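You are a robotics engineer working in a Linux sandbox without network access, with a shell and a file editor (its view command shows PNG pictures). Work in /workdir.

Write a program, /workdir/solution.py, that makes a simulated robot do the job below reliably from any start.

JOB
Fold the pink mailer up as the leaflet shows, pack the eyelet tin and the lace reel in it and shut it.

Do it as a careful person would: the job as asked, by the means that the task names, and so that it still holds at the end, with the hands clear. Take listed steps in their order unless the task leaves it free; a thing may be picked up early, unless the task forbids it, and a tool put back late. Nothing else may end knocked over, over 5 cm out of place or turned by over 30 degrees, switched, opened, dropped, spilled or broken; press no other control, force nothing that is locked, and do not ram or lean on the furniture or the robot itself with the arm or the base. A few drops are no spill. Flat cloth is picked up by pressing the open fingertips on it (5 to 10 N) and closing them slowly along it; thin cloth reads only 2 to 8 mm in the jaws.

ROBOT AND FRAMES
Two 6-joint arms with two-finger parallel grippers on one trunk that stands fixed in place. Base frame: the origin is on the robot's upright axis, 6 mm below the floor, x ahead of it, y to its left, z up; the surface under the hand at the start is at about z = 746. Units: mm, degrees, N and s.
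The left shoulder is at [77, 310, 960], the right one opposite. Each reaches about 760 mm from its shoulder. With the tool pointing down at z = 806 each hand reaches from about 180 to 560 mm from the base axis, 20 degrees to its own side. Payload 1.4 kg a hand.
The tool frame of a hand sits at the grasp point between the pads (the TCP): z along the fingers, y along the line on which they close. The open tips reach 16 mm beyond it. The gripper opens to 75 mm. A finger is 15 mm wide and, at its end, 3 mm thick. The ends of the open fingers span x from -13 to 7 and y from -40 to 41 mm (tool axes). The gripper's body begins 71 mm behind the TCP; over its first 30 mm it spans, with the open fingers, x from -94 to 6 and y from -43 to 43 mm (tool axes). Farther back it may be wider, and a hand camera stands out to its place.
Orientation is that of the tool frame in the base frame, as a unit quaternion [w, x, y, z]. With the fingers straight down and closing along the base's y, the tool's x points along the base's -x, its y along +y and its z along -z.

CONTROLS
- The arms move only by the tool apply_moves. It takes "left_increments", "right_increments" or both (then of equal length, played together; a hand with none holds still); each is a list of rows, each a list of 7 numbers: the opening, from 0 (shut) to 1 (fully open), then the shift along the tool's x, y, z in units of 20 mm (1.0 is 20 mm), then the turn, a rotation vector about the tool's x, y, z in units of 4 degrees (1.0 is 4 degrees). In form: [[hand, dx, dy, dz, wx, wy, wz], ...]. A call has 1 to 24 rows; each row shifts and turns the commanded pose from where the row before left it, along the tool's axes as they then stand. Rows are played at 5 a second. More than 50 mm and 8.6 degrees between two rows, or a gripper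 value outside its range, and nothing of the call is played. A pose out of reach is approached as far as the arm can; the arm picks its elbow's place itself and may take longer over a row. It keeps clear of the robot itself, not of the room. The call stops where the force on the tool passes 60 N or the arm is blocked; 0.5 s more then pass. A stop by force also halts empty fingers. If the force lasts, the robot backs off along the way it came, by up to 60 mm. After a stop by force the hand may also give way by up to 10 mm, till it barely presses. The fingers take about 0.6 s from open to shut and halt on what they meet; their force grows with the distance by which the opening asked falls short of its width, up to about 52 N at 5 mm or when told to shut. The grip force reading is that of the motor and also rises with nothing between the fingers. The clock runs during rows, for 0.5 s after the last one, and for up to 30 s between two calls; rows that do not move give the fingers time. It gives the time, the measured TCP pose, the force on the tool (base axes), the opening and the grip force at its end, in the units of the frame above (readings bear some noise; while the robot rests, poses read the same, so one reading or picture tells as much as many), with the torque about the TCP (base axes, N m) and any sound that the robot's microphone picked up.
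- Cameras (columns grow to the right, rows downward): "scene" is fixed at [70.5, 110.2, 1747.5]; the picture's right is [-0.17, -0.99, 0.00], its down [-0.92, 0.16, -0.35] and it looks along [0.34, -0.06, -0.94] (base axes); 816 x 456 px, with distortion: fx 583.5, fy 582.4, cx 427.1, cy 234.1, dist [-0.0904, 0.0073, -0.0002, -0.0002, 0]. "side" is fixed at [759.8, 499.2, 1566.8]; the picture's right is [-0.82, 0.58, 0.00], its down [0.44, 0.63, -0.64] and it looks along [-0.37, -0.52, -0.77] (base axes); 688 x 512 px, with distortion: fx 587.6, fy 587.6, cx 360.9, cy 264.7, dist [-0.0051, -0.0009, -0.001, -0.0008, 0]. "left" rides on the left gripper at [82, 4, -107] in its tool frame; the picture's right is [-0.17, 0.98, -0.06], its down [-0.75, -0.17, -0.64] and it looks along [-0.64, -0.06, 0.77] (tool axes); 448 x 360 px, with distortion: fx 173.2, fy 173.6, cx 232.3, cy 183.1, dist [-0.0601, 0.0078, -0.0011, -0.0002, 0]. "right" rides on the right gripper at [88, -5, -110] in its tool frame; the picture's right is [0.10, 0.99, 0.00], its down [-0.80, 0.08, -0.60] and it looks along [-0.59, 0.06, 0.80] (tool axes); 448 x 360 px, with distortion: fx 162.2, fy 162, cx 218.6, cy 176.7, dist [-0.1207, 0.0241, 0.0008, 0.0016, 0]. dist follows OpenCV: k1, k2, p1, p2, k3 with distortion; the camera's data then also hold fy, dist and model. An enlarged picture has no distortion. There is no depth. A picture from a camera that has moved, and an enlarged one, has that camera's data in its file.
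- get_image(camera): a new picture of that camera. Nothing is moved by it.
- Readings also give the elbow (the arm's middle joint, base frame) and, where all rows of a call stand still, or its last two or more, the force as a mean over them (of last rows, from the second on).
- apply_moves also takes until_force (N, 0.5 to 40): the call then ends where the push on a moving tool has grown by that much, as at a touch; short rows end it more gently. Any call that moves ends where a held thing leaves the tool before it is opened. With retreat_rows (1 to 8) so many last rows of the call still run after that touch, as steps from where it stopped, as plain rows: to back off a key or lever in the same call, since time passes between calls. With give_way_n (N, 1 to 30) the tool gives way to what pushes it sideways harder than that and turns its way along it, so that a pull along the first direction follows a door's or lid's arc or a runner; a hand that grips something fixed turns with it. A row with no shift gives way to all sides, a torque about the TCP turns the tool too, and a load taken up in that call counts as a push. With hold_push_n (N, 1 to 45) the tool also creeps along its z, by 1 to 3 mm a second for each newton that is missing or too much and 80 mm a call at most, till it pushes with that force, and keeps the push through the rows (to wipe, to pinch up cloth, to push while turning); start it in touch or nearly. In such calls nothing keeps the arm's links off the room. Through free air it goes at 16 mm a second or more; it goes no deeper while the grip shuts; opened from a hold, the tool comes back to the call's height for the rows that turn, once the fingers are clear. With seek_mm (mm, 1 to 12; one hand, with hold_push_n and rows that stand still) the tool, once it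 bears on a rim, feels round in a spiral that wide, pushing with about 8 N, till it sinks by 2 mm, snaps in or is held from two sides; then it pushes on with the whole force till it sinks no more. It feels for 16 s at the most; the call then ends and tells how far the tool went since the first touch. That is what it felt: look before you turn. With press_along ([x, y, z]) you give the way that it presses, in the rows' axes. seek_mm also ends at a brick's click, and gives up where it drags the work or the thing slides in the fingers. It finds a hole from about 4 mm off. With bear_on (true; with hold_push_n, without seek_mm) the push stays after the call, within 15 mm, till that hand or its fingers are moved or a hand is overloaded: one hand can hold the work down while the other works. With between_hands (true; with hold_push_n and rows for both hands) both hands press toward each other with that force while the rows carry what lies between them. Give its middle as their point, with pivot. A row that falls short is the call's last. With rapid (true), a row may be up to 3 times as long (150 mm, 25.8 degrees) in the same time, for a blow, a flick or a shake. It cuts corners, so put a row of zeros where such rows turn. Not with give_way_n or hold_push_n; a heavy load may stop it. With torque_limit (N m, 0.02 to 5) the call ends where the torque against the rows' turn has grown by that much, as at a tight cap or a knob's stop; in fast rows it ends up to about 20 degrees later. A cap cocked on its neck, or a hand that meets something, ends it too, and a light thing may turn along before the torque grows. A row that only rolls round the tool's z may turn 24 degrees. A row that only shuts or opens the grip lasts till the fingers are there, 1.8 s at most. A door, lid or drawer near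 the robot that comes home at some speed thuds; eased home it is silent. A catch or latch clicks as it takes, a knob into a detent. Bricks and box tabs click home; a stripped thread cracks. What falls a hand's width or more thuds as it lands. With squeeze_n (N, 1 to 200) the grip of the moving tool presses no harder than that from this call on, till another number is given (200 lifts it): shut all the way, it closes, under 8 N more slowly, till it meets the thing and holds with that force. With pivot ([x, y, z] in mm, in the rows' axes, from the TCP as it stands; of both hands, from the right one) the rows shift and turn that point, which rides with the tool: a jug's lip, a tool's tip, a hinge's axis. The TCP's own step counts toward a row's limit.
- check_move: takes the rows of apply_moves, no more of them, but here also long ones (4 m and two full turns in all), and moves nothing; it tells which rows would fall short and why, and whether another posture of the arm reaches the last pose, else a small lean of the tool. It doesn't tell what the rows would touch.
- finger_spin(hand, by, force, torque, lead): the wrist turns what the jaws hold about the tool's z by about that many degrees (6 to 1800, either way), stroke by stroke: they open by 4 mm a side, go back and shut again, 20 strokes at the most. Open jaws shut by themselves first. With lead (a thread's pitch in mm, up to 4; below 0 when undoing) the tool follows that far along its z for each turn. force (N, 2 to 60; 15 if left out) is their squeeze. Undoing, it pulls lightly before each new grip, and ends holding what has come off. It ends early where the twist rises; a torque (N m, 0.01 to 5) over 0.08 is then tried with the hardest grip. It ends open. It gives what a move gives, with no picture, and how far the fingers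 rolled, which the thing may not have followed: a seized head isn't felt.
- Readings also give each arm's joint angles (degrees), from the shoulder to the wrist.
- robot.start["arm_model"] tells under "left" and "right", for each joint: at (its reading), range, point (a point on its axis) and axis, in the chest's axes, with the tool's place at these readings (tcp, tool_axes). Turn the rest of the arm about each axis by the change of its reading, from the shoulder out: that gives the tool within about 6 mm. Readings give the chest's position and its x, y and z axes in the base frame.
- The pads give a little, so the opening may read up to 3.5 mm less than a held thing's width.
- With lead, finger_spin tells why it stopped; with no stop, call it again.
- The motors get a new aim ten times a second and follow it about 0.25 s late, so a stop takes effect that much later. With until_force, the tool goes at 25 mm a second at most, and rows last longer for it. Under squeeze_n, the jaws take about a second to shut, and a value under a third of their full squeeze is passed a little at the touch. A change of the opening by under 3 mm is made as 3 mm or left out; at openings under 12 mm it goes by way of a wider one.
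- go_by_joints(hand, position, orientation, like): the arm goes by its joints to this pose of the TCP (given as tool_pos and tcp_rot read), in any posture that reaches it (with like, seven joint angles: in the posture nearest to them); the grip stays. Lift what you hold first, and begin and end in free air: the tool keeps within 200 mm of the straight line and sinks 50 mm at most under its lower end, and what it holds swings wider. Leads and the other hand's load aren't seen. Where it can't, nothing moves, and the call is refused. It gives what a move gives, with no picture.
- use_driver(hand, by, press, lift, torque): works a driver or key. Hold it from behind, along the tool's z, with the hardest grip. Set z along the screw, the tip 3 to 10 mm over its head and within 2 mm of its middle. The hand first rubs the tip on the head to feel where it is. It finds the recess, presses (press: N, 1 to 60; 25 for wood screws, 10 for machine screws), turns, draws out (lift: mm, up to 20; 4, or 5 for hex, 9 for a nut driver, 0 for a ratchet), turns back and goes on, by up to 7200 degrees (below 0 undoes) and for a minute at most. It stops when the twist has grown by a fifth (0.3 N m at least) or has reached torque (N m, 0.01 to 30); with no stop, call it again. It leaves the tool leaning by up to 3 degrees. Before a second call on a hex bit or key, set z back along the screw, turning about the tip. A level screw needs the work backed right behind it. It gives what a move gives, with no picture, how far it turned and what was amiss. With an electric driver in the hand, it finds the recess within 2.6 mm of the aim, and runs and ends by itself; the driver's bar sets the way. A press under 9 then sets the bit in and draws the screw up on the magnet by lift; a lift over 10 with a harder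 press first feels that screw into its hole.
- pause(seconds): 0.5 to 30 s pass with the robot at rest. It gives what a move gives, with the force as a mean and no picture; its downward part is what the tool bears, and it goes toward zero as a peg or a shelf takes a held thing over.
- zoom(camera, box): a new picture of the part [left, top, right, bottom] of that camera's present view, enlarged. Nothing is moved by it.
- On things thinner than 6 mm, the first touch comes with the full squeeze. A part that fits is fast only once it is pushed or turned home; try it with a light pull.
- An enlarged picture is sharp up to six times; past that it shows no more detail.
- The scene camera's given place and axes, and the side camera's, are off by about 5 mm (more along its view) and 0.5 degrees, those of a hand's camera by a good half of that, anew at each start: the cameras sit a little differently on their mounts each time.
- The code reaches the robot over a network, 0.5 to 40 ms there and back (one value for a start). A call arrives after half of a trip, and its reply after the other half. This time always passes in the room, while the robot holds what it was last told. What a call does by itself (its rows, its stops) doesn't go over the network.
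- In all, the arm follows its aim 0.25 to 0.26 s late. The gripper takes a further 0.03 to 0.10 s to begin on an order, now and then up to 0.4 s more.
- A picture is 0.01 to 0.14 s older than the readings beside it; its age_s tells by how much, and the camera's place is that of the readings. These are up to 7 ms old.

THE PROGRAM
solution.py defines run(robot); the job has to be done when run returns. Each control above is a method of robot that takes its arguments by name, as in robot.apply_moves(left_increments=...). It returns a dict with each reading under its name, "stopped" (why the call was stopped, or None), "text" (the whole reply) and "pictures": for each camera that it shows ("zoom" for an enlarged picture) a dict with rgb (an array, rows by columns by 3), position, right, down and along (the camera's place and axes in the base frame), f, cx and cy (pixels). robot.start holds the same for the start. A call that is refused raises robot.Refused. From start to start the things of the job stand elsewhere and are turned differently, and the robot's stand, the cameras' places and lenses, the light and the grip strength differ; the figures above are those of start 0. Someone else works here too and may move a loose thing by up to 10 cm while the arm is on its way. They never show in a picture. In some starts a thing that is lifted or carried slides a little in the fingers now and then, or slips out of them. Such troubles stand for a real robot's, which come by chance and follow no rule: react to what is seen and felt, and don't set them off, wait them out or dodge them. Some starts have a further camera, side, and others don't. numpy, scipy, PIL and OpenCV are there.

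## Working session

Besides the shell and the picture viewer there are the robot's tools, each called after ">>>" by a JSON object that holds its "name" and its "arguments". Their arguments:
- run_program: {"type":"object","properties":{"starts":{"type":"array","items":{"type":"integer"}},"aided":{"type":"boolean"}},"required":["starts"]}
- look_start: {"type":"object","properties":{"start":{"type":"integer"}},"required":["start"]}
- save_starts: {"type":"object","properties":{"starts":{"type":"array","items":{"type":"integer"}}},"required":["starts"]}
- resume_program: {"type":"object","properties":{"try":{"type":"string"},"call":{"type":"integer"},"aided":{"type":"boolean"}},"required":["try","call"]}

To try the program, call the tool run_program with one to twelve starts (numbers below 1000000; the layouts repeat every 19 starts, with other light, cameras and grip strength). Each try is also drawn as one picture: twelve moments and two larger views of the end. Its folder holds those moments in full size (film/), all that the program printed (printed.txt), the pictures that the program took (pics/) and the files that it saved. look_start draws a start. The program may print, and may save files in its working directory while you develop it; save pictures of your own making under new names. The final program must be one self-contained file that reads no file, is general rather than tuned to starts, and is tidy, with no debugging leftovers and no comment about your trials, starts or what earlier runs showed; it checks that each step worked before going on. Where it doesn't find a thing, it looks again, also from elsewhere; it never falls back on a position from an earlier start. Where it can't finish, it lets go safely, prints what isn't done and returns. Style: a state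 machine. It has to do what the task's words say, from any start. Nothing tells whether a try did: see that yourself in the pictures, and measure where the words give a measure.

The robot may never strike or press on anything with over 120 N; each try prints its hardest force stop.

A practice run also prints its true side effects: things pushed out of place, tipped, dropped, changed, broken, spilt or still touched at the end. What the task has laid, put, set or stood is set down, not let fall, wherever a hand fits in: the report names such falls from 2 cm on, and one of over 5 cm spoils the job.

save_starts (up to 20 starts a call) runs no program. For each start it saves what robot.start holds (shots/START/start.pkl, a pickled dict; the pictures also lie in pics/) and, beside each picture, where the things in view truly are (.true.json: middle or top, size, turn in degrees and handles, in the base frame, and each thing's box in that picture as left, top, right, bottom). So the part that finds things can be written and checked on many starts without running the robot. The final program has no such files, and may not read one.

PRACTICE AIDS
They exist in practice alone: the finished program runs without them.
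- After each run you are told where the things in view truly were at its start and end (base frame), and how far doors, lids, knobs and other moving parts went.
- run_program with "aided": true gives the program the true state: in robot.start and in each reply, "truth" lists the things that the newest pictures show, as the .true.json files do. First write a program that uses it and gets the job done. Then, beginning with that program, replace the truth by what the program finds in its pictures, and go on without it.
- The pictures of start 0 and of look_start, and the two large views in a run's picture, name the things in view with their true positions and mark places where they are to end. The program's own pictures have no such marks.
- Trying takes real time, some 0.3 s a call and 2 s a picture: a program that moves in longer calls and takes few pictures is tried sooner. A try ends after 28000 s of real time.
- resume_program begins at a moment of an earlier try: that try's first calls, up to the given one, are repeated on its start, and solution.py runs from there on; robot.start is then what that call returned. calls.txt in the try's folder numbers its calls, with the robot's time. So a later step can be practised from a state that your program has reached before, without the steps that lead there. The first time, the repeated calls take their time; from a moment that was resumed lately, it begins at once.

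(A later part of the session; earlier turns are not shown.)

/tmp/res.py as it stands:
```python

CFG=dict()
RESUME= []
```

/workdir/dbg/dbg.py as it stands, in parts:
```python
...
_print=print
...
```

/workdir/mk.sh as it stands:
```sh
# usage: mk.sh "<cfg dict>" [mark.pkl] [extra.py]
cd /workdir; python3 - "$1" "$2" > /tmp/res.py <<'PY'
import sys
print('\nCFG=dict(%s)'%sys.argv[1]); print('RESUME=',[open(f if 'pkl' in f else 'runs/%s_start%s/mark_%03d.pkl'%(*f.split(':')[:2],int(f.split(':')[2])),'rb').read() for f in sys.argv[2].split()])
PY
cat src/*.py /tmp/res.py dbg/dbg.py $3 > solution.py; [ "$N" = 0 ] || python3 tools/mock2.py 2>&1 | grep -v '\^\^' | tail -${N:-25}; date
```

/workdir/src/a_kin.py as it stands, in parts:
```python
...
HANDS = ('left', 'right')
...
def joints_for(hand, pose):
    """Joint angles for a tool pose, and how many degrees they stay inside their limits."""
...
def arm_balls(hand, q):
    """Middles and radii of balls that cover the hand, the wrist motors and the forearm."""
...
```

```bash
cd /workdir; python3 tools/sum.py 088_start2; python3 tools/sum.py 088_start6 0 400; python3 tools/sum.py 088_start12 0 330;  python3 tools/sum.py 088_start13 0 370
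```

```text
## 088_start2 left: ['fold the left back ear'] rbe=89
0 find blank (386,-140,-7) reel 0.94 [432 -339] 2 tin 0.88 [522 45] 60; 58 move lace reel aside | R h-8 l30 w47 a0 to [510 -340] 7 (385,-139,-7); 69 move eyelet tin aside | R h60 l30 w39 a0 to [610 -300] 1 (385,-139,-7); 80 fold a first ear | ((R,(0,50),0,0),0) (388,-138,-5) lbe=-0 rbe=0; 96 fold a first ear | ((R,(0,50),0,0),0) (391,-136,-3) lbe=0 rbe=-0; 112 fold a first ear | ((R,(0,50),0,0),0) (394,-132,0) lbe=3 rbe=2; 128 fold a first ear | ((R,(0,50),0,0),0) (395,-131,2) lbe=3 rbe=106 | (350,-50,5); 144 shift | (R,0) (351,-50,5) rbe=92; 152 calibrate anew (351,-50,5); 207 fold L back ear (353,-51,4) lbe=2; 222 fold L back ear (355,-52,2) lbe=-0 | (370,-30,10); 238 shift | (R,15) (370,-30,10) | (340,-50,0); 246 fold L back ear (375,-32,6) lbe=-1 TRUE lo=0 | (370,-30,10); 261 shift | (R,15) (368,-31,10) TRUE lo=1 | (370,-30,10); 269 fold L back ear (370,-32,8) lbe=-3 | (370,-30,10); 284 shift | (R,15) (372,-29,10) | (370,-30,10); 293 fold L back ear (375,-30,8) lbe=1 | (370,-30,10); 308 shift | (R,15) (372,-29,10) | (370,-30,10); 316 fold L back ear (377,-30,7) lbe=-1; 332 end
## 088_start6 left: ['fold the left back ear'] front=70 back=45 lfe=102 lbe=92 lo=56 lt=52 li=44 rfe=145 rbe=91 ro=-6
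0 find blank (428,156,14) reel 0.88 [537 401] 0 err [3 0] tin 0.81 [596 22] 24; 58 move eyelet tin aside | L h4 l45 w43 a20 to [630 330] -6 (428,156,14) tin 0.80 [628 328] 2 err [2 -3]; 69 fold a first ear | ((L,(0,50),-25,0),0) (432,155,12) lbe=104 rbe=1 | (380,-10,-15) m=8; 86 shift | (L,15) (378,-8,-15); 95 calibrate anew (379,-8,-15); 150 fold R back ear (382,-7,-13) rbe=2; 166 fold R back ear (388,-5,-9) rbe=2 | (380,-50,0); 182 shift | (L,15) (381,-49,0); 190 fold R back ear (385,-47,3) rbe=112 TRUE rbe=102 | (390,-10,-20); 207 shift | (R,15) (390,-11,-20) rbe=94; 215 raise back (391,-12,-20) back=24 TRUE rw=0; 228 raise back (393,-13,-20) back=41 flap=-16 TRUE rw=0 | (390,-30,0); 240 shift | (R,0) (390,-32,-1) TRUE lw=0 rw=0; 248 lift front (406,-30,0) base=-0 front=46 back=40 TRUE lw=0 rw=0; 259 steady back (405,-31,1) back=40 TRUE lw=0 rw=0; 270 stand front up (406,-31,0) front=86 lfe=-6 TRUE lw=0; 281 fold R front ear (406,-30,0) rfe=98 TRUE lw=0 rw=0; 300 fold L front ear (405,-31,-0) lfe=100 TRUE lw=0 rw=0; 319 raise L outer (402,-35,-1) lo=52 lt=47 li=9 TRUE lw=0; 336 lock L inner (402,-34,0) back=88 TRUE lid=-0 [L hand out of reach,approached as far as arm can: row 3 ( !! an arm fell short of its aim in roll_side_wall (298,-8,-23) back=-1 lbe=50 lo=76 lt=53 li=-3 TRUE lid=-1 flap=0 lbe=82 lo=52 POSE [16 3 36] -0 tilt 47 | (360,10,-35) m=-32; 353 shift | (R,None) m=-34 !! R hand would come too near chest in slide_mailer>hold_front_wall (298,-7,-23) front=105 lbe=38 lo=84 ro=10 TRUE front=80 lbe=82 lo=52 ro=0 POSE [16 2 36] -0 tilt 47 | (370,90,-30) m=-42 10s; 359 shift | (L,None) !! L fingers missed card in slide_mailer>hold_front_wall>pinch (322,-37,-28) TRUE front=81 back=44 lo=51 ro=0 POSE [13 2 34] -0 tilt 44 | (390,90,-35) m=-41; 368 shift | (L,None) m=0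 !! L fingers missed card in slide_mailer>hold_front_wall>pinch (339,-65,-31) lo=62 lt=71 rt=-4 TRUE back=37 lid=-1 lo=51 rw=1 ro=0 POSE [7 1 27] 1 tilt 33 | (360,10,-35) m=-32; 377 fold L back ear [stopped in row 22 (R hand): held thing L tool; (584,-261,-59) front=141 back=-16 lid=-16 lbe=-16 lo=104 rw=20 TRUE front=70 back=45 lbe=92 lo=56 rfe=145 ro=-6 POSE [-58 -249 78] -60 tilt 62 | (360,30,0); 393 shift | (R,None) m=-43 [thud] (620,73,-32) front=129 lo=146 rw=62 ro=52 rt=36 ri=8 POSE [-194 -926 -660] -148 tilt 165 | (360,30,0)
## 088_start12 left: ['fold a first ear'] front=84 back=37 lfe=89 lbe=102 lo=46 lt=52 li=36 rfe=84 rbe=102 ro=9
0 find blank (350,-56,-44) reel 0.91 [308 -287] -2 tin 0.74 [601 68] 0; 58 move eyelet tin aside | L h0 l38 w43 a0 to [620 160] 3 (350,-55,-44) tin 0.82 [621 159] 166 err [2 -2]; 69 fold a first ear | ((R,(0,50),0,0),0) (351,-56,-43) lbe=-1 rbe=100 | (350,-10,-5); 88 shift | (R,0) (351,-13,-5); 96 fold L back ear (351,-13,-6) lbe=105; 113 raise back (351,-13,-6) back=24; 125 raise back (351,-13,-6) back=39; 137 lift front (356,-11,-5) base=-3 front=44 back=40; 148 steady back (356,-11,-5) back=44 | (420,-30,0); 160 shift | (L,15) (419,-30,-0) lbe=91; 168 stand front up (419,-31,-0) front=82 rfe=-6; 179 fold R front ear (419,-31,-1) front=83 rfe=101; 199 fold L front ear (410,-4,12) front=83 lfe=98 rfe=87 ro=10 | (390,-30,0); 218 shift | (L,None) (395,-25,1) front=83; 227 raise L outer (392,-34,0) lo=48 lt=49 li=2; 244 lock L inner (390,-36,0) back=89 flap=-16 ro=28 TRUE lid=-0 ro=10 [L hand out of reach,approached as far as arm can: row 3 ( !! an arm fell short of its aim in roll_side_wall (506,62,119) front=43 back=75 lbe=81 lo=65 lt=-2 li=-12 rw=34 ro=40 TRUE front=81 back=81 lid=-0 lo=88 POSE [125 74 140] -139 tilt 51 | (390,-30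,0); 261 shift | (L,0) m=-65 !! L arm does not reach in slide_mailer>take_back_ear>joints_near (461,153,114) lw=28 rfe=77 rw=52 TRUE front=81 back=76 lid=-0 lw=0 lo=87 POSE [107 41 110] -141 tilt 45 tin LOST; 267 seek (299,270,136) front=11 lfe=136 lw=36 lo=51 rfe=35 rbe=80 rw=10 TRUE back=43 lid=-1 flap=-0 lw=0 rw=-0 POSE [91 -9 26] -150 tilt 32 tin 0.78 [622 158] 167 err [3 -2] | (380,-30,0); 274 shift | (L,0) m=-70 !! L arm does not reach in slide_mailer>take_back_ear>joints_near (283,274,5) front=25 back=11 flap=0 lfe=94 lbe=39 lw=22 rfe=9 rbe=66 ro=30 TRUE front=82 back=43 lid=-1 lw=0 lo=51 rfe=83 POSE [-37 70 26] -19 tilt 32; 280 fold a first ear | ((L,(0,50),0,12),0) m=1 (276,268,5) lfe=66 lbe=35 lw=-16 rbe=56 TRUE front=82 back=37 lbe=102 lw=0 lo=42 rbe=102 POSE [-38 69 22] -22 tilt 27; 296 fold a first ear | ((L,(0,50),0,0),0) m=2 (277,262,5) lbe=-2 rbe=56 TRUE front=82 back=37 lbe=102 lw=0 lo=47 rbe=102 POSE [-39 71 21] -23 tilt 26; 312 fold a first ear | ((L,(0,50),0,0),0) m=-2 (275,255,6) flap=12 lbe=-10 rbe=54 TRUE front=82 back=38 lbe=102 lw=-0 lo=47 rbe=102 POSE [-37 69 22] -22 tilt 28; 329 fold a first ear | ((L,(0,50),0,0),0) m=-9 (277,256,6) lbe=18 rbe=48 TRUE front=84 back=37 lbe=102 lw=-0 lo=48 rbe=102 POSE [-38 65 21] -23 tilt 26
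## 088_start13 left: ['raise the right outer wall'] front=80 back=43 lfe=88 lbe=87 lo=49 lt=56 li=37 rfe=93 rbe=89
0 find blank (284,136,-1) reel 0.93 [405 343] 2 tin 0.81 [415 -128] 141; 58 move eyelet tin aside | R h-39 l30 w42 a0 to [530 -230] 5 (284,136,-1) tin 0.84 [530 -230] 8 err [4 0]; 69 fold a first ear | ((L,(0,50),0,0),0) (285,136,-1) lbe=106 rbe=3 | (340,-10,-5); 86 shift | (L,15) (341,-7,-5) lbe=94; 95 calibrate anew (340,-7,-5); 150 fold R back ear (343,-7,-4) rbe=107; 168 raise back (343,-8,-4) back=22 rbe=91; 180 raise back (344,-10,-4) back=39 flap=-10; 192 lift front (357,-9,-3) base=1 front=46 back=41; 203 steady back (357,-10,-4) back=40 | (400,10,-5) m=8; 215 shift | (L,15) (400,10,-4); 223 stand front up (400,9,-4) front=84; 235 fold R front ear (398,11,-4) rfe=102; 254 fold L front ear (398,10,-4) lfe=102; 274 raise L outer (395,2,-3) lo=50 lt=41 li=16 | (380,10,-5); 291 shift | (R,None) (383,6,-5); 300 lock L inner (378,3,-4) back=89 TRUE rw=0 [L hand out of reach,approached as far as arm can: row 1 ( !! an arm fell short of its aim in roll_side_wall (405,109,109) back=73 lbe=104 lw=40 lo=89 lt=140 li=135 rw=30 ro=28 TRUE back=80 lw=0 rfe=91 POSE [79 27 114] -140 tilt 44; 317 press L tab home !! L fingers slipped off side in press_on_side_wall (301,-95,126) front=125 back=54 rbe=49 rw=18 ro=0 TRUE back=47 flap=0 rfe=91 rw=0 POSE [79 14 36] -117 tilt 47 | (380,30,0); 326 shift | (L,None) m=-49 !! L hand would come too near chest in slide_mailer>hold_front_wall (257,-28,6) front=93 lbe=74 lw=-2 lo=105 lt=150 li=149 rbe=83 rw=-6 ro=18 TRUE front=80 lbe=87 lo=50 rfe=91 ro=1 POSE [-15 -9 36] 3 tilt 47 | (370,-30,0); 332 shift | (R,None) m=-3 !! R fingers missed card in slide_mailer>hold_front_wall>pinch (232,8,0) base=39 back=37 lt=136 rbe=91 ro=4 TRUE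 lbe=87 lo=50 POSE [11 -1 33] 0 tilt 42; 341 set base down (233,12,1) base=-3 lbe=90 TRUE lo=49 | (380,10,0); 348 shift | (R,None) m=-30 !! R hand would come too near chest in slide_mailer>hold_front_wall (233,12,1) lt=124 TRUE lo=49 | (380,10,0); 354 raise R outer !! L hand would come too near chest in hold_front_wall (233,13,1) ro=2 rt=-6 ri=11 TRUE lo=49 | (380,10,0); 360 shift | (R,None) m=-30 !! R hand would come too near chest in slide_mailer>hold_front_wall (233,12,1) TRUE lo=49 | (380,10,0); 366 shift | (R,None) m=-30 !! R hand would come too near chest in slide_mailer>hold_front_wall (233,12,1) TRUE lo=49 | (380,10,0)
```

```bash
cd /workdir && grep -h "out of reach" runs/088_start*/log.txt | cut -c1-200; grep -c "out of reach" runs/088_start*/log.txt | tr '\n' ' '; python3 tools/sum.py 088_start7 100 380; python3 tools/sum.py 088_start8 60 440; python3 tools/sum.py 088_start4 200 530
```

```text
  TEXT 253 ['left hand out of reach, approached as far as the arm can: row 3 (row 3: the arm would meet the other arm; short by 3.0 mm and 1.0 degrees)']
  TEXT 309 ['left hand out of reach, approached as far as the arm can: row 1 (row 1: the arm would meet the other arm; short by 5.0 mm and 1.0 degrees)']
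  TEXT 345 ['left hand out of reach, approached as far as the arm can: row 3 (row 3: the arm would meet the other arm; short by 4.0 mm and 1.0 degrees)']
  TEXT 299 ['right hand out of reach, approached as far as the arm can: row 2 (row 2: joint 4 at its end (1 is at the shoulder); short by 8.0 mm and 3.0 degrees)']
  TEXT 312 ['right hand out of reach, approached as far as the arm can: row 9 (row 9: joint 4 at its end (1 is at the shoulder); short by 6.0 mm and 0.0 degrees)']
  TEXT 316 ['right hand out of reach, approached as far as the arm can: row 4 (row 4: joint 4 at its end (1 is at the shoulder); short by 16.0 mm and 5.0 degrees)']
  TEXT 360 ['right hand out of reach, approached as far as the arm can: row 9 (row 9: joint 4 at its end (1 is at the shoulder); short by 7.0 mm and 1.0 degrees)']
  TEXT 385 ['right hand out of reach, approached as far as the arm can: row 8 (row 8: joint 4 at its end (1 is at the shoulder); short by 6.0 mm and 1.0 degrees)']
  TEXT 394 ['right hand out of reach, approached as far as the arm can: row 9 (row 9: joint 4 at its end (1 is at the shoulder); short by 7.0 mm and 1.0 degrees)']
  TEXT 409 ['right hand out of reach, approached as far as the arm can: row 9 (row 9: joint 4 at its end (1 is at the shoulder); short by 6.0 mm and 1.0 degrees)']
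  TEXT 363 ['left hand out of reach, approached as far as the arm can: row 5 (row 5: the arm would meet the other arm; short by 6.0 mm and 0.0 degrees)']
runs/088_start1/log.txt:0 runs/088_start12/log.txt:1 runs/088_start13/log.txt:1 runs/088_start14/log.txt:0 runs/088_start16/log.txt:0 runs/088_start17/log.txt:0 runs/088_start2/log.txt:0 runs/088_start4/log.txt:0 runs/088_start5/log.txt:0 runs/088_start6/log.txt:1 runs/088_start7/log.txt:7 runs/088_start8/log.txt:1 ## 088_start7 left: ['lock the left inner wall'] front=82 back=10 lfe=89 lbe=86 lo=50 lt=12 li=80 rfe=93 rbe=83
101 raise back (314,-55,12) back=19 | (360,-50,0); 112 shift | (R,0) (359,-49,-0); 120 raise back (359,-51,-1) back=38 | (320,10,15); 132 move eyelet tin aside | L h-56 l30 w42 a0 to [510 310] 3 m=9 (358,-51,-1) tin 0.84 [510 310] 1 err [-4 4] | (310,-10,10); 143 shift | (L,0) (311,-10,10) lbe=92; 151 lift front (324,-5,10) base=-1 front=46 back=38 | (390,-30,0); 163 shift | (R,0) (390,-31,-0); 171 steady back (388,-34,-3) back=36 | (410,-50,-5) m=8; 183 shift | (R,0) (411,-51,-6); 191 stand front up (412,-51,-6) front=85 lfe=-6; 203 fold R front ear (412,-50,-6) rfe=103; 223 fold L front ear (410,-50,-6) lfe=101; 243 raise L outer (409,-54,-7) lo=45 lt=54 li=4; 260 lock L inner (405,-54,-7) back=89 TRUE lid=-0 (402,-54,-8) back=39 flap=6 lo=52 lt=54 li=54; 278 lock L inner (398,-56,-8) back=88 TRUE lid=-0 tilt 1 !! Ls do not close in roll_side_wall (359,-79,-14) back=-8 lbe=62 lw=-4 lo=74 lt=-11 li=63 rbe=80 ro=36 TRUE ro=1 POSE [-23 -16 36] 5 tilt 47; 295 calibrate anew !! flat is not where it was seen in sight_blank [R hand out of reach,approached as far as arm can: row 2; 301 calibrate anew !! flat is not where it was seen in sight_blank (356,-85,-11) rw=-4 ro=28 TRUE lo=52 ro=1 POSE [-22 -9 36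] 2 tilt 47; 309 calibrate anew !! flat is not where it was seen in sight_blank [R hand out of reach,approached as far as arm can: row 9 [R hand out of reach,approached as far as arm can: row 4; 318 fold L back ear (313,-78,-15) front=91 flap=-4 lbe=85 lw=8 lo=56 lt=13 rw=6 ro=6 tilt 7 | (340,-10,-35) m=-22; 334 shift | (R,None) m=-7 !! R hand would come too near chest in slide_mailer (303,-89,-15) TRUE back=10 lid=0 ro=-0 POSE [-2 -3 8] 0 tilt 10 | (330,10,-35) m=-25; 343 shift | (R,None) m=-16 !! R hand would come too near chest in slide_mailer>hold_front_wall (302,-94,-15) TRUE rw=-0 tilt 10 | (330,10,-35) m=-25; 351 shift | (R,None) m=-16 !! R hand would come too near chest in slide_mailer>hold_front_wall (300,-96,-15) TRUE rw=-0 POSE [-3 -2 8] 0 tilt 10 | (330,10,-35) m=-25; 359 lock L inner !! R arm does not reach in hold_back_wall>swing_back_wall>take_back_ear>joints_near [R hand out of reach,approached as far as arm can: row 9 (300,-97,-15) back=-9 lo=53 lt=14 li=69 TRUE rw=-0 tilt 10 | (330,10,-35) m=-25; 368 shift | (R,None) m=-17 !! R hand would come too near chest in slide_mailer>hold_front_wall (299,-99,-15) rfe=85 TRUE rfe=93 rw=-0 tilt 10 | (330,10,-35) m=-25; 376 shift | (R,None) m=-17 !! R hand would come too near chest in slide_mailer>hold_front_wall (297,-101,-15) TRUE rfe=93 rw=-0 tilt 10 | (330,10,-35) m=-25
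## 088_start8 left: ['lock the right inner wall'] front=91 back=80 lfe=90 lbe=90 lo=90 lt=73 li=106 rfe=90 rbe=87 ro=51 rt=27 ri=77
69 fold a first ear | ((L,(0,50),0,0),0) (375,140,20) lbe=104 rbe=0 | (360,-10,-5); 87 shift | (L,15) (362,-7,-5) flap=-2 TRUE lbe=91; 96 calibrate anew (362,-7,-5) TRUE lbe=91; 151 fold R back ear (362,-7,-4) lbe=96 rbe=103; 169 raise back (362,-8,-5) back=21 rbe=93; 181 raise back (362,-8,-5) back=38; 193 lift front (365,-7,-4) base=-2 front=47 back=37; 204 steady back (363,-9,-5) back=39 | (410,30,-10) m=6; 216 shift | (L,15) (413,25,-9) | (410,30,-10) m=6; 224 shift | (L,15) (412,27,-10) | (410,30,-10) m=6; 232 shift | (L,15) (409,26,-9) | (410,30,-10) m=6; 240 stand front up (409,26,-9) front=84 lfe=-6 rfe=-6 | (350,-10,0); 252 shift | (L,None) (351,-7,0); 261 fold R front ear (350,-6,1) rfe=103; 281 fold L front ear (348,-7,1) lfe=101 rfe=95 | (380,-30,-10); 300 shift | (L,None) (377,-30,-9) front=83; 309 raise L outer (373,-41,-10) lo=47 lt=52 li=4; 326 lock L inner (368,-42,-10) back=88 (371,-42,-9) back=80 lbe=100 lo=89 lt=91 li=30 POSE [-3 1 0] 0 tilt 0 | (410,50,-5); 344 shift | (L,None) (406,52,-5); 353 press L tab home (407,52,-6) back=88 rbe=105 tilt 1 [L hand out of reach,approached as far as arm can: row 5 ( !! an arm fell short of its aim in (407,52,-7) back=80 tilt 1; 371 raise R outer (405,56,-6) ro=49 rt=59 ri=2; 388 lock R inner (405,56,-6) back=79 ro=50 rt=76 ri=33; 403 lock R inner [stopped in row 3 (R hand): held thing L tool; (405,61,-7) back=79 ro=50 rt=36 ri=72; 419 lock R inner (402,59,-7) back=80 ro=48 rt=100 ri=1 | (400,-30,0); 434 lock R inner [stopped in row 9 (R hand): held thing L tool; (400,60,-7) back=80 ro=51 rt=29 ri=79 | (400,-30,0)
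## 088_start4 left: ['fold the left wing'] front=91 back=60 lid=32 lfe=89 lbe=89 lw=67 lo=90 lt=77 li=102 rfe=90 rbe=90 rw=97 ro=90 rt=82 ri=98
201 lift front (373,-52,-4) base=-2 front=47 back=37 TRUE lfe=0; 212 steady back (373,-53,-4) back=45 | (410,-30,0); 224 shift | (L,15) (410,-33,1) lw=-4; 232 stand front up (411,-33,1) front=83; 243 fold R front ear (409,-34,0) rfe=101; 263 fold L front ear [stopped in row 2 (L hand): held thing L tool; c (447,38,-30) lfe=103 ro=8 tilt 1 | (390,-30,0); 283 shift | (L,None) (391,-27,0); 292 raise L outer (386,-33,-1) lo=52 lt=37 li=19; 309 lock L inner (381,-34,1) back=89 lt=29 rbe=111 TRUE lid=-0 rbe=91 (399,-28,-9) back=-15 lid=-2 lbe=82 lo=65 lt=-3 li=70 rbe=79 TRUE lo=51 POSE [-17 -7 34] 1 tilt 44 | (320,-110,-35) m=-44; 327 move lace reel aside | R h-1 l30 w50 a0 to [550 -300] 7 (399,-27,-9) TRUE lo=51 POSE [-16 -7 34] 1 tilt 44 reel 0.85 [550 -300] 0 err [5 -1] | (320,-110,-35) m=-44; 338 shift | (R,None) m=-19 !! R hand would come too near chest in slide_mailer (397,1,-12) front=83 back=22 lid=24 flap=12 lbe=92 lw=28 lo=55 lt=29 li=78 rbe=89 rw=22 TRUE back=44 lw=-0 | (380,-70,-20) m=9; 347 shift | (R,None) (381,-69,-20) front=83 TRUE rw=0; 356 lock L inner (415,-84,-33) front=73 back=56 flap=32 lbe=50 lw=32 rw=8 TRUE front=84 back=65 lid=0 rw=0 POSE [-38 -9 0] 14 tilt 0 [stopped in row 12 (L hand): held thing L tool; (370,-71,-14) back=30 lo=53 lt=25 li=82 TRUE rw=0 | (390,-30,-15); 375 lock L inner (414,-76,38) back=63 lbe=62 lw=50 lt=-9 li=62 rbe=51 ro=44 rt=30 ri=14 TRUE lid=-0 lbe=87 rbe=91 rw=0 ro=13 POSE [-37 31 0] -52 tilt 0 [stopped in row 2 (L hand): held thing L tool; c [stopped in row 10 (L hand): held thing L tool; [click] (370,-75,-14) back=42 lo=90 lt=74 li=112 TRUE lw=0 rw=0 | (390,-30,0); 395 shift | (L,None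) (388,-33,-0) lt=82 TRUE lw=0 rw=0; 404 raise R outer (388,-25,-1) ro=49 rt=55 ri=4 TRUE lw=0 rw=0; 421 lock R inner [click] (386,-24,-1) back=42 ro=89 rt=92 ri=97 TRUE lw=0 rw=0; 435 pack eyelet tin | L h41 l35 w43 a20 m=-32 | L h-29 l45 w61 a0 to [630 250] 4 (386,-24,-1) TRUE lw=0 rw=0; 446 pack eyelet tin | L h40 l35 w38 a0 m=9 tin 0.79 [633 255] 40 err [0 4] (386,-24,-1) TRUE lw=0 rw=0; 460 pack lace reel | R h-1 l35 w51 a0 (385,-25,-1) TRUE lw=0 rw=0 | (350,10,-10) m=-9; 474 shift | (L,None) (353,10,-9) TRUE lw=0 rw=0 | (350,10,-10) m=-5; 483 shift | (L,None) (351,12,-9) TRUE lw=0 rw=0 | (350,10,-10) m=-6; 492 shift | (L,None) (352,10,-9) TRUE lw=0 rw=0 | (350,10,-10) m=-6; 501 fold L wing (343,14,-15) back=37 lw=94 rfe=107 TRUE rw=0; 521 fold R wing !! card does not give way to R finger in sweep_flat>lead (343,46,-29) lbe=106 rw=28 TRUE rw=15
```

```bash
cd /workdir && for s in 1 5 14 16 17; do python3 tools/sum.py 088_start$s | tr ';' '\n' | sed -n '/stand front up/,$p' | sed -E 's/ TRUE( [a-z]+=-?[01])+\b//g' | tr '\n' ';' | cut -c1-2200; echo; echo; done
```

```text
 272 stand front up (410,-33,-1) front=85 lfe=-10 rfe=-10; 284 fold R front ear (408,-32,-0) rfe=99; 304 fold L front ear (407,-33,-1) lfe=106; 324 raise L outer (405,-42,-2) lo=49 lt=40 li=10; 341 lock L inner (402,-41,-2) back=89 rw=52 ro=18 (403,-42,-2) back=75 lo=88 lt=94 li=99 tilt 0; 359 press L tab home (402,-41,-3) back=87 tilt 1 [click] (403,-42,-3) back=88 | (400,-30,0); 374 shift | (L,None) (397,-30,-0); 383 raise R outer (396,-27,1) ro=50 rt=45 ri=11 tilt 0; 400 lock R inner [click] (394,-26,1) back=86 ro=88 rt=130 ri=52; 413 pack eyelet tin | L h-49 l35 w42 a0 (393,-26,1); 427 pack lace reel | R h3 l35 w53 a0 (393,-25,1); 441 fold L wing (393,-25,1) lw=98; 461 fold R wing (396,-26,0)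 rw=102; 480 crease tuck flap (397,-24,-0) flap=52; 493 shut lid (395,-24,0) lid=102 flap=90; 516 end;


 222 stand front up (400,-30,0) front=85 lfe=-8; 233 fold R front ear [stopped in row 24 (L hand): held thing L tool; (404,-60,-0) rfe=101 TRUE lo=6; 252 fold L front ear (403,-60,0) lfe=105; 272 raise L outer (407,-63,-0) lo=49 lt=47 li=11; 289 lock L inner (401,-64,2) back=89 [click] (402,-64,2) back=89 lo=88 lt=84 li=106; 305 raise R outer (400,-62,3) ro=52 rt=62 ri=-1; 322 lock R inner (396,-57,2) back=89 ro=89 rt=69 ri=101; 337 press R tab home [click] (396,-56,2) back=90; 346 pack eyelet tin | L h-55 l35 w41 a0 tin 0.80 [369 317] 124 err [3 -4] (396,-56,2); 360 pack lace reel | R h5 l35 w47 a0 reel 0.93 [518 -283] -5 err [-2 -3] (396,-56,2); 374 fold L wing (397,-56,1) lw=93; 394 fold R wing (394,-58,2) rbe=116 rw=100 | (390,-30,0); 415 shift | (L,None) (386,-30,0); 424 crease tuck flap (387,-35,-0) flap=53; 437 shut lid (385,-36,-1) lid=96 flap=88 TRUE lw=89 tilt 0; 460 end;


 219 stand front up (399,-29,0) front=86 lfe=-8; 230 fold R front ear (398,-28,0) rfe=102; 250 fold L front ear (390,-22,2) lfe=102 rfe=84; 270 raise L outer (390,-31,0) lo=46 lt=7 li=54; 287 lock L inner (388,-35,-1) back=88 tilt 1 (388,-35,-2) back=78 lo=88 lt=87 li=78 | (400,-30,0); 305 shift | (L,None) (398,-27,-0); 314 press L tab home (397,-28,-1) back=82 [click] (397,-28,-2) back=84; 330 raise R outer (396,-19,-2) rfe=92 ro=45 rt=60 ri=6; 347 lock R inner (397,-20,-3) back=85 ro=91 rt=121 ri=62; 362 press R tab home [click] (397,-21,-3) back=87; 372 pack eyelet tin | R h1 l35 w42 a0 (396,-21,-2) rbe=109; 386 pack lace reel | L h-2 l35 w47 a0 (396,-20,-2); 400 fold L wing (393,-20,-2) lw=106; 421 fold R wing (392,-21,-3) rw=102; 441 crease tuck flap (392,-20,-3) flap=52; 453 shut lid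 [stopped in row 4 (R hand): held thing L tool; (392,-20,-3) lid=89 flap=88; 483 press lid home (392,-20,-3) lid=92; 490 end;


 234 stand front up (409,-33,1) front=86 lfe=-10 rfe=-12; 245 fold R front ear (404,-32,1) rfe=32; 264 fold R front ear (404,-48,2) rfe=103; 283 fold L front ear (403,-48,2) lfe=101; 304 raise L outer (406,-56,1) lo=47 lt=54 li=9; 321 lock L inner (405,-57,2) back=89 rbe=122 TRUE rbe=91 rw=0 (404,-55,3) back=80 lo=90 lt=101 li=-15; 339 press L tab home (406,-53,0) back=88 rbe=112 TRUE rbe=87 rw=0 [click] (406,-54,-0) back=87; 355 raise R outer (403,-49,1) ro=48 rt=59 ri=-1; 372 lock R inner (397,-46,-1) back=86 ro=90 rt=83 ri=105; 387 press R tab home [click] (397,-47,-1) back=87; 396 pack eyelet tin | L h20 l35 w38 a0 (398,-47,-1); 410 pack lace reel | R h1 l35 w52 a0 (397,-47,-1); 424 fold L wing (397,-46,-0) lw=100; 444 fold R wing (396,-46,-0) rw=100; 464 crease tuck flap (396,-47,-0) flap=54; 477 shut lid [stopped in row 4 (R hand): held thing L tool; (395,-47,-0) lid=108 flap=66; 503 stand lid up [stops so far: 1,hardest at 79 N,stopped in row 18 (R !! stopped in row 18 (R hand): force on tool passed its limit at 79 N (the readi in [stops so far: 1,hardest at 79 N] [stops so far: 1,hardest at 79 N] (396,-52,-1) lid=107 flap=81 lt=93; 514 end;


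 220 stand front up (407,-52,-0) front=85 lfe=-4; 231 fold R front ear (382,-84,9) base=34 front=79 rfe=113 TRUE rfe=102 POSE [8 0 28] 0 tilt 34; 250 set base down (380,-84,9) base=-1 flap=2; 256 fold L front ear (379,-86,9) lfe=100 | (390,-30,0); 274 shift | (L,None) (386,-32,-0); 283 raise L outer (384,-42,-2) lo=49 lt=47 li=11; 300 lock L inner (382,-44,-0) back=89 [click] (383,-45,0) back=91 lo=95 lt=77 li=-11; 316 raise R outer (380,-41,0) ro=49 rt=62 ri=4 | (410,-30,0); 333 shift | (L,None) (407,-30,-0); 342 lock R inner [click] (407,-30,-1) back=93 ro=90 rt=96 ri=96; 355 pack eyelet tin | L h-5 l35 w44 a0 (407,-31,-1); 369 pack eyelet tin | L h-7 l35 w44 a0 m=-22 | L h-7 l30 w44 a0 to [450 240] 5 m=-21 tin 0.39 [395 26] 12 err [-27 38] !! eyelet tin is no longer where it lay in set_aside>pick_up (416,-41,-8) tin LOST; 378 seek (415,-41,-9); 385 pack lace reel | R h1 l35 w51 a0 (415,-41,-8) | (390,-30,0); 399 shift | (L,None) (392,-29,0); 408 fold L wing (385,-29,-0) lw=99; 427 fold R wing (382,-31,-1) rw=124 TRUE rw=98 | (410,-10,0); 446 shift | (L,None) (404,-9,-1) TRUE rw=98; 455 crease tuck flap (405,-9,-1) flap=56 TRUE rw=98; 469 shut lid (405,-8,-0) lid=91 flap=86; 494 end;
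```

```bash
cd /workdir
sed -n '/^HAND_BALLS/,$p' src/a_kin.py; cat tools/mock2.py; cat src/c_tfit.py
```

```text
HAND_BALLS = np.array([(0, 0, 10, 7), (-10, 0, -10, 17), (-22, 0, -35, 28), (-44, 0, -112, 30), (-44, 0, -140, 30),
                       (85, 0, -115, 21), (50, 0, -125, 12), (15, 0, -125, 12)]
                      + [(x, y, -72, 26) for x in (-14, -72) for y in (-21, 21)], float)


def arm_balls(hand, q):
    """Middles and radii of balls that cover the hand, the wrist motors and the forearm."""
    pose, places, axes = chain(hand, q)
    out = SIGN[hand] * axes[4]
    arm = [places[4], places[4] + 40 * out, places[4] + 75 * out, places[3],
           *(places[3] + k * (places[2] - places[3]) for k in (0.2, 0.4, 0.6))]
    return np.vstack([apply(pose, HAND_BALLS[:, :3]), arm]), np.r_[HAND_BALLS[:, 3], 36, 38, 38, 42, 32, 32, 32]


def chest_gap(balls):
    middles, radii = balls
    beyond = middles[:, [0, 2]] - (CHEST_FRONT, CHEST_TOP)
    plate = np.linalg.norm(np.maximum(beyond, 0), axis=1) + np.minimum(beyond.max(1), 0)
    post = np.hypot(middles[:, 0] - 60, abs(middles[:, 1]) - 300) - 50 + np.maximum(middles[:, 2] - 1000, 0)
    return (np.minimum(plate, post) - radii).min()


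def arm_gap(one, other):
    return (np.linalg.norm(one[0][:, None] - other[0], axis=2) - one[1][:, None] - other[1]).min()
"""dry run of solution.py: kinematic checks and clearances. args: layout number or mark.pkl"""
import sys,pickle,os,traceback,json,glob; sys.path[:0]=['/workdir','/workdir/tools']; ARG=(sys.argv[1:] or ['3'])[0]; PK=os.path.abspath(ARG) if 'pkl' in ARG else None; K=0 if PK else int(ARG); os.chdir('/tmp'); os.environ['OMP_NUM_THREADS']='1'
import solution as S, numpy as np, hand as H
from scipy.spatial.transform import Rotation
if PK: S.RESUME=[open(PK,'rb').read()]
QUIET=os.environ.get('Q')
S.print=lambda *a,**k: print(*a) if a[0] in('TROUBLE','  choose') or ': ' in a[0] else None
class R:
    Refused=FloatingPointError
    def __init__(s):
        s.start=pickle.load(open(f'/workdir/shots/{K}/start.pkl','rb')); s.r={k:v for k,v in s.start.items() if k!='pictures'}; s.r['text']=''; s.T={h:S.reading(s.r,h) for h in S.HANDS}; s.t=0
    def apply_moves(s,**k):
        s.r=dict(s.r); s.t+=.5+.2*max(len(k.get(h+'_increments',[])) for h in S.HANDS)
        for h,a in S.JOB.body.arms.items():
            T=S.chain(h,a.q)[0]; q=Rotation.from_matrix(T[:3,:3]).as_quat(); s.r[h+'_tcp_rot']=[q[3],*q[:3]]; s.r[h+'_tool_pos']=T[:3,3]; s.r[h+'_gripper_width']=a.grip or (46 if 'pack' in S.CUR else 0)
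        return s.r
    def pause(s,seconds): s.t+=seconds; return s.r
    def get_image(s,**k): return dict(s.r,pictures=s.start['pictures'])
    def zoom(s,camera,box): return dict(s.r,pictures={'zoom':s.start['pictures'][camera]})
_p=S._play; SEEN=set()
def play(b,**o):
    job=S.JOB; worst={}; paths=[[q for *_,q in a.queue] or [a.q] for a in b.arms.values()]
    for i in range(max(map(len,paths))): worst['arms']=min(worst.get('arms',99),S.arm_gap(*(a.balls(2*q-a.read_joints(q)[0]) for a,p in zip(b.arms.values(),paths) for q in [p[min(i,len(p)-1)]])))
    for h,a in b.arms.items():
        for e in a.queue:
            aim,g,q=e; qt=q+(a.errors*S.error_causes(h,q)).sum(0); P=S.inverse(job.mailer)@a.stand@S.chain(h,qt)[0]; qa,room=S.joints_for(h,aim); fast=id(aim) in FAST
            m=H.gaps(P,round(g/3)*3,job.angles,tip=17 if fast else -10) if fast or not QUIET else {'low':99}; m['low']-=15; m['chest']=S.chest_gap(S.arm_balls(h,qa))-22; m['room']=room+3
            mid,rad=a.balls(qt); m['clutter']=(job.table.gaps(mid)-rad).min()+12
            for k,v in m.items(): k=h[0]+' '+k+'!'*(fast and k in S.PANELS); worst[k]=min(worst.get(k,99),v)
    w={k:round(v) for k,v in worst.items() if v<3 and (S.CUR,k) not in SEEN}; SEEN.update((S.CUR,k) for k in w)
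    if w: print('  warn',' '.join('%s:%d'%(f.name,f.lineno) for f in traceback.extract_stack() if f.name not in('play','<module>','run','<lambda>','work','perform')),w)
    _p(b,**o)
FAST={}; _to=S.Arm.to
def to(a,*x,**k):
    n=len(a.queue); _to(a,*x,**k)
    if k.get('pace')==40 and type(a) is S.Arm: FAST.update({id(e[0]):e for e in a.queue[n:]})
S.Arm.to=to
S._play=play; S.Body.check_apart=lambda s:None; S.Arm.holds=lambda *a:True; S.peek=lambda *a:None; S.mark=lambda j,n:(None if QUIET and n in S.STATES else print(n),setattr(S,'CUR',n))
S.Job.see_mailer=lambda j,*m:(j.mailer,j.angles,j.overview); S.find_thing=lambda v,t,n,*a:S.JOB.things[n]
def survey(job):
    th={t['name']:t for f in glob.glob(f'/workdir/shots/{K}/pics/*.true.json') for t in json.load(open(f))['things']}; m=th['pink mailer']; v=job.overview=job.scene()
    M,_=S.find_flat_blank(v,S.vec(400,0),m['centre'][2]); job.table=S.Table(v,M); job.set_mailer(M); job.calibrated_at=M[:3,3]
    for n in job.things: t=job.things[n]=S.Thing(1,S.vec(*(th[n]['centre']+M[:3,3]-m['centre'])[:2],job.table.height),th[n]['yaw'],1); job.table.free(t.place)
    S.park(job.body,job.left,job.right)
S.STATES['find the blank']=S.STATES['find the blank']._replace(act=survey)
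S.calibrate=lambda job,m:setattr(job,'calibrated_at',m[:3,3])
r=R(); S.run(r); print('mock time',round(r.t))


# ---------------------------------------------------------------- seeing how the mailer is folded

CUT_POINTS, CUT_NORMALS, CUT_PANELS = blank_rim(1.2)
SLAB_CORNERS = np.vstack(SLABS)
SLAB_PANELS = np.repeat(range(len(SLABS)), [len(slab) for slab in SLABS])
SLAB_ENDS = np.cumsum([len(slab) for slab in SLABS])[:-1]


def placed_panels(pose, angles):
    poses = panel_poses(angles)
    return pose @ np.array([poses[name] for name in PANELS])


def on_panels(poses, points):
    return np.einsum('nij,nj->ni', poses[:, :3, :3], points) + poses[:, :3, 3]


def hidden(points, eye, poses):
    """Which points have a panel between them and the eye."""
    eyes = np.einsum('pi,pij->pj', eye - poses[:, :3, 3], poses[:, :3, :3])[:, None]
    rays = (points - eye) @ poses[:, :3, :3]
    share = -eyes[..., 2] / (rays[..., 2] + 1e-9)
    panels = sample(BLANK_PANELS, np.round(BLANK_PLAN.cells(eyes + share[..., None] * rays)))
    return ((panels == np.arange(1, len(poses) + 1)[:, None]) & (share > 0) & (share < 0.996)).any(0)


class Evidence:
    """What a view tells of the mailer: where it shows pink card and, from above, the card's fluted cut edges."""

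    def __init__(self, view, middle, from_above):
        self.view, self.edges = view, None
        around = Plan(middle[:2] - 260, middle[:2] + 260, 8).pixels(view, middle[2])
        around, (red, green, blue) = around[view.holds(around)], cv2.split(view.rgb)
        redness = np.log((red + 20) / (green + 20)) + 0.35 * np.log((262 - green) / (262 - red))
        brownness = np.log((green + 20) / (blue + 20))
        redness -= np.percentile(sample(redness, around), 35)
        brownness -= np.percentile(sample(brownness, around), 40)
        self.card = np.clip((redness - 4 * np.maximum(brownness - 0.025, 0) - 0.17) / 0.08, -1, 1)
        telling = np.clip(4 * green / np.median(sample(green, around)) - 1.2, 0.1, 1)
        self.card = np.maximum(self.card, -telling * ~binary_fill_holes(self.card > 0))
        self.worth = (1 if from_above else 0.4) * (np.linalg.norm(view.pose[:3, 3] - middle) / view.focal[0]) ** 2
        if from_above:
            self.edges = np.clip(np.sqrt(abs(cv2.cornerMinEigenVal(np.log(green + 25), 5))) / 0.1 - 0.25, -1, 1)

    def outline(self, poses):
        mask = np.zeros(self.card.shape, 'u1')
        pixels = np.clip(self.view.pixels(on_panels(poses[SLAB_PANELS], SLAB_CORNERS)), -2e3, 2e3)
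        for corners in np.split(np.round(16 * pixels).astype('i4'), SLAB_ENDS):
            cv2.fillConvexPoly(mask, cv2.convexHull(corners), 1, shift=4)
        return mask

    def score(self, poses):
        """How well the view bears these poses of the panels out, in square millimetres of card."""
        mask = self.outline(poses)
        score = self.worth * cv2.mean(self.card, mask)[0] * cv2.countNonZero(mask)
        if self.edges is not None:
            eye, points = self.view.pose[:3, 3], on_panels(poses[CUT_PANELS], CUT_POINTS)
            facing = ((on_panels(poses[CUT_PANELS], CUT_POINTS + CUT_NORMALS) - points) * unit(eye - points)).sum(1)
            points, facing = points[facing > 0], facing[facing > 0]
            pixels = self.view.pixels(points)
            seen = self.view.holds(pixels) & ~hidden(points, eye, poses)
            pixels, facing = pixels[seen], facing[seen]
            crowd = np.maximum(1 - cdist(pixels, pixels) / 6, 0).sum(1)
            score += 50 * sample(self.edges, pixels) @ (facing / crowd) if seen.any() else 0
        return score


def climb(score, start, spread, rounds):
    """Seeks the highest score near a start: tries points round it, and draws their spread after the best ones."""
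    chance, best = np.random.default_rng(0), (score(start), start)
    mean, shape = start, np.diag(spread ** 2)
    for _ in range(rounds):
        steps = chance.multivariate_normal(0 * start, shape, 10)
        tried = sorted(((score(x), x) for x in mean + np.vstack([steps, -steps])), key=lambda pair: -pair[0])
        steps = np.array([x for _, x in tried[:5]]) - mean
        mean, shape = mean + steps.mean(0), 0.72 * shape + 0.04 * steps.T @ steps
        best = max(best, tried[0], key=lambda pair: pair[0])
    return best[1]


def fit_mailer(evidence, pose, angles, moved):
    """The mailer's pose and crease angles that match the views best. The moved creases may be at any angle."""
    names = list(PANELS)
    before = vec(0, 0, 0, *(angles[name] for name in names))
    middle = on_panels(placed_panels(pose, angles)[SLAB_PANELS], SLAB_CORNERS).mean(0)
    cost = vec(0, 0, 0, *(0.3 if name in moved else 6 for name in names))

    def shape(x):
        return frame(origin=(*x[:2], 0)) @ about(middle, x[2] * EZ) @ pose, dict(zip(names, x[3:]))

    def score(x):
        poses = placed_panels(*shape(x))
        overbent = abs(x[3:] - np.clip(x[3:], -16, 150)).sum()
        return sum(view.score(poses) for view in evidence) - cost @ np.minimum(abs(x - before), 40) - 500 * overbent

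    def scan(x, axes, *ranges):
        steps = [np.eye(len(x))[axes].T @ step for step in itertools.product(*ranges)]
        return max([x] + [x + step for step in steps], key=score)

    def refine(x, axes, spread, rounds):
        basis = np.eye(len(x))[axes]
        spreads = spread * np.r_[1, 1, 0.7, [1.5] * (len(axes) - 3)]
        return x + climb(lambda step: score(x + step @ basis), 0 * spreads, spreads, rounds) @ basis

    def locate(yaw, tipped):
        x = np.r_[0, 0, yaw, tipped, before[4:]]
        for step in (64, 32, 32, 16, 16, 8, 4):
            x = scan(x, [0, 1, 2], (-step, 0, step), (-step, 0, step), (-step / 2, 0, step / 2))
        return x

    base, back, *free = [3 + names.index(name) for name in ('base', 'back', *moved)]
    starts = [(0, 0), (-60, 0), (60, 0)] + [(0, angles['back'])] * int(10 < angles['back'] < 70)
    x = max(itertools.starmap(locate, starts), key=score)
    for spread in (4, 2):
        for axis in free:
            x = scan(x, [axis], np.arange(-12, 150, 4) - x[axis])
        for pair in itertools.combinations(free, 2) if spread > 2 else ():
            x = scan(x, list(pair), *(np.arange(0, 121, 12) - x[axis] for axis in pair))
        x = scan(x, [base], vec(0, x[back] * (x[back] < 70)) - x[base])
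        x = refine(x, sorted({0, 1, 2, back, *free, *[base] * int(x[base] > 5)}), spread, 12)
        for axis in range(4, len(x)):
            x = scan(x, [axis], spread * vec(-7, -5, -3, -2, -1, 1, 2, 3, 5, 7))
    return shape(refine(x, [0, 1, 2] + free, 0.7, 6))
```

```bash
cd /workdir && cat > x/gap.py <<'E'
_p3=_play
def _play(b,**o):
    paths=[[joints_for(h,aim)[0] for aim,*_ in a.queue] or [joints_for(h,a.commanded)[0]] for h,a in b.arms.items()]
    best=[]
    for i in range(max(map(len,paths))):
        (A,ra),(B,rb)=(arm_balls(h,p[min(i,len(p)-1)]) for h,p in zip(HANDS,paths))
        d=cdist(A,B)-ra[:,None]-rb; best.append((round(d.min()),i+1,*map(int,np.unravel_index(d.argmin(),d.shape))))
    if min(best)[0]<45: _print('  ',[f.name[:6] for f in traceback.extract_stack() if 'play' not in f.name][-1],min(best),end='')
    _p3(b,**o)
def preparations(*a): return ()
E
N=0 sh mk.sh "once=['lock']" "" x/gap.py; for m in 6:336 12:244 13:300 1:341 4:309 5:289 7:260 8:326 14:287 16:321 17:300; do echo -n "$m "; Q=1 python3 tools/mock2.py runs/088_start${m%:*}/mark_${m#*:}.pkl 2>&1 | sed 's/warn.*//' | tr '\n' ' ' | sed 's/ \+/ /g; s/end.*//'; echo; done
```

```text
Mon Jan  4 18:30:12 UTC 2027
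6:336  roll_s (-4, 12, 14, 14) roll_s (-8, 3, 14, 14) draw_t (1, 2, 14, 14) draw_t (1, 2, 14, 14) draw_t (1, 2, 14, 14) lock_s (2, 4, 14, 14)
12:244  roll_s (-5, 12, 14, 14) roll_s (-11, 3, 14, 14) draw_t (-1, 2, 14, 14) draw_t (-1, 2, 14, 14) draw_t (-1, 2, 14, 14) lock_s (2, 4, 14, 14)
13:300  roll_s (42, 15, 8, 14) roll_s (-9, 12, 13, 14) roll_s (-15, 3, 13, 14) draw_t (-6, 3, 14, 14) draw_t (-6, 3, 14, 14) draw_t (-6, 3, 14, 14) lock_s (-4, 3, 14, 14)
1:341  roll_s (18, 12, 14, 14) roll_s (15, 3, 14, 14) draw_t (22, 2, 14, 14) draw_t (22, 2, 14, 14) draw_t (22, 2, 14, 14) lock_s (23, 3, 14, 14)
4:309  roll_s (11, 12, 14, 14) roll_s (7, 3, 14, 14) draw_t (15, 2, 14, 14) draw_t (15, 2, 14, 14) draw_t (15, 2, 14, 14) lock_s (16, 4, 14, 14)
5:289  roll_s (17, 12, 14, 14) roll_s (13, 3, 14, 14) draw_t (22, 2, 14, 14) draw_t (22, 2, 14, 14) draw_t (22, 2, 14, 14) lock_s (23, 4, 14, 14)
7:260  roll_s (-4, 12, 14, 14) roll_s (-10, 3, 14, 14) draw_t (-1, 3, 14, 14) draw_t (-1, 3, 14, 14) draw_t (-1, 3, 14, 14) lock_s (4, 3, 14, 14)
8:326  roll_s (11, 12, 13, 14) roll_s (7, 3, 13, 14) draw_t (16, 2, 14, 14) draw_t (16, 2, 14, 14) draw_t (16, 2, 14, 14) lock_s (16, 4, 14, 14)
14:287  roll_s (24, 12, 14, 14) roll_s (22, 3, 14, 14) draw_t (29, 2, 14, 14) draw_t (29, 2, 14, 14) draw_t (29, 2, 14, 14) lock_s (29, 4, 14, 14)
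16:321  roll_s (17, 12, 14, 14) roll_s (13, 3, 14, 14) draw_t (22, 2, 14, 14) draw_t (22, 2, 14, 14) draw_t (22, 2, 14, 14) lock_s (24, 3, 14, 14)
17:300  roll_s (44, 12, 13, 14) roll_s (38, 3, 14, 11) draw_t (39, 7, 14, 11) draw_t (39, 6, 14, 11) draw_t (39, 6, 14, 11) lock_s (44, 1, 14, 11)
```

```bash
cd /workdir && N=0 sh mk.sh "trace=['lock'],once=['lock'],cams=('other','side'),zoom=(70,(0,70,40)),fine=dict(roll_side_wall=4,lock_side_wall=3)" "088:7:260 088:4:309 088:8:326" x/noprep.py
```

```text
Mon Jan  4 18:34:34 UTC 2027
```

>>> {"name": "resume_program", "arguments": {"try": "088_start7", "call": 260, "aided": true}}

```text
start 7: the program ran to its end; ended at 639 s after 68 calls; force stops 0; side effects: none; picture: runs/089_start7/film.png
truly, at the start (base frame, mm): pink mailer middle [268.0, -76.0, 735.0], turned -128.0 degrees; eyelet tin middle [466.0, 153.0, 742.0], turned 123.0 degrees; pink mailer inside top [271.0, -79.0, 736.0], turned -128.0 degrees; lace reel middle [230.0, -335.0, 742.0], turned -101.0 degrees; spacer strip middle [310.0, 422.0, 745.0], turned -16.0 degrees; spacer strip middle [294.0, 454.0, 745.0], turned -15.0 degrees; board rest middle [309.0, 465.0, 738.0], turned -8.0 degrees; book back board middle [452.0, 444.0, 756.0], turned -98.0 degrees; spacer strip middle [295.0, 385.0, 745.0], turned -11.0 degrees; spacer strip middle [315.0, 531.0, 745.0], turned 7.0 degrees; thumb nut middle [437.0, 349.0, 739.0], turned 22.0 degrees; spacer strip middle [323.0, 560.0, 745.0], turned -8.0 degrees; book page middle [387.0, 262.0, 747.0], turned -98.0 degrees; board rest middle [340.0, 269.0, 738.0], turned -98.0 degrees; book page middle [294.0, 276.0, 747.0], turned -98.0 degrees; pink mailer right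 back ear middle [269.0, -200.0, 735.0], turned to 0.0 degrees (shut 90.0, open 0.0)
truly, at the end (base frame, mm): pink mailer middle [393.0, -61.0, 747.0], turned -98.0 degrees; eyelet tin middle [501.0, 301.0, 742.0], turned -179.0 degrees; pink mailer inside top [397.0, -62.0, 748.0], turned -98.0 degrees; lace reel middle [230.0, -335.0, 742.0], turned -101.0 degrees; pink mailer right inner wall middle [368.0, -235.0, 750.0], turned to 1.2 degrees (shut 90.0, open 0.0); pink mailer left wall top middle [422.0, 52.0, 797.0], turned to 44.7 degrees (shut 90.0, open 0.0); book page middle [387.0, 262.0, 747.0], turned -98.0 degrees; pink mailer right wall top middle [373.0, -203.0, 748.0], turned to 1.2 degrees (shut 90.0, open 0.0); pink mailer left inner wall middle [422.0, 23.0, 810.0], turned to 64.0 degrees (shut 90.0, open 0.0); thumb nut middle [516.0, 239.0, 739.0], turned 58.0 degrees; pink mailer left outer wall middle [413.0, 34.0, 770.0], turned to 51.5 degrees (shut 90.0, open 0.0); board rest middle [340.0, 269.0, 738.0], turned -98.0 degrees; pink mailer right outer wall middle [377.0, -169.0, 748.0], turned to 0.5 degrees (shut 90.0, open 0.0); pink mailer right lid wing middle [519.0, -169.0, 790.0], turned to 0.0 degrees (shut 90.0, open 0.0); pink mailer left front ear middle [382.0, 17.0, 785.0], turned to 87.8 degrees (shut 90.0, open 0.0); pink mailer right back ear middle [443.0, -144.0, 768.0], turned to 89.5 degrees (shut 90.0, open 0.0)
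truly, parts that move: pink mailer right back ear turns from 90 (shut) to 0 (open) degrees: 0 at the start, 0 to 172 on the way, 89.5 at the end; pink mailer left inner wall turns from 90 (shut) to 0 (open) degrees: -0 at the start, -0 to 112.8 on the way, 64 at the end; pink mailer left wall top turns from 90 (shut) to 0 (open) degrees: -0 at the start, -0 to 81.8 on the way, 44.7 at the end; pink mailer left outer wall turns from 90 (shut) to 0 (open) degrees: -0 at the start, -0 to 90.9 on the way, 51.5 at the end; pink mailer left back ear turns from 90 (shut) to 0 (open) degrees: 0 at the start, 0 to 172 on the way, 89.5 at the end; pink mailer left front ear turns from 90 (shut) to 0 (open) degrees: -0 at the start, -22.1 to 172 on the way, 87.8 at the end; pink mailer left lid wing turns from 90 (shut) to 0 (open) degrees: 0 at the start, -2.6 to 0.4 on the way, -1.3 at the end; pink mailer back wall turns from 90 (shut) to 0 (open) degrees: -0 at the start, -0 to 92.4 on the way, 90.8 at the end
```

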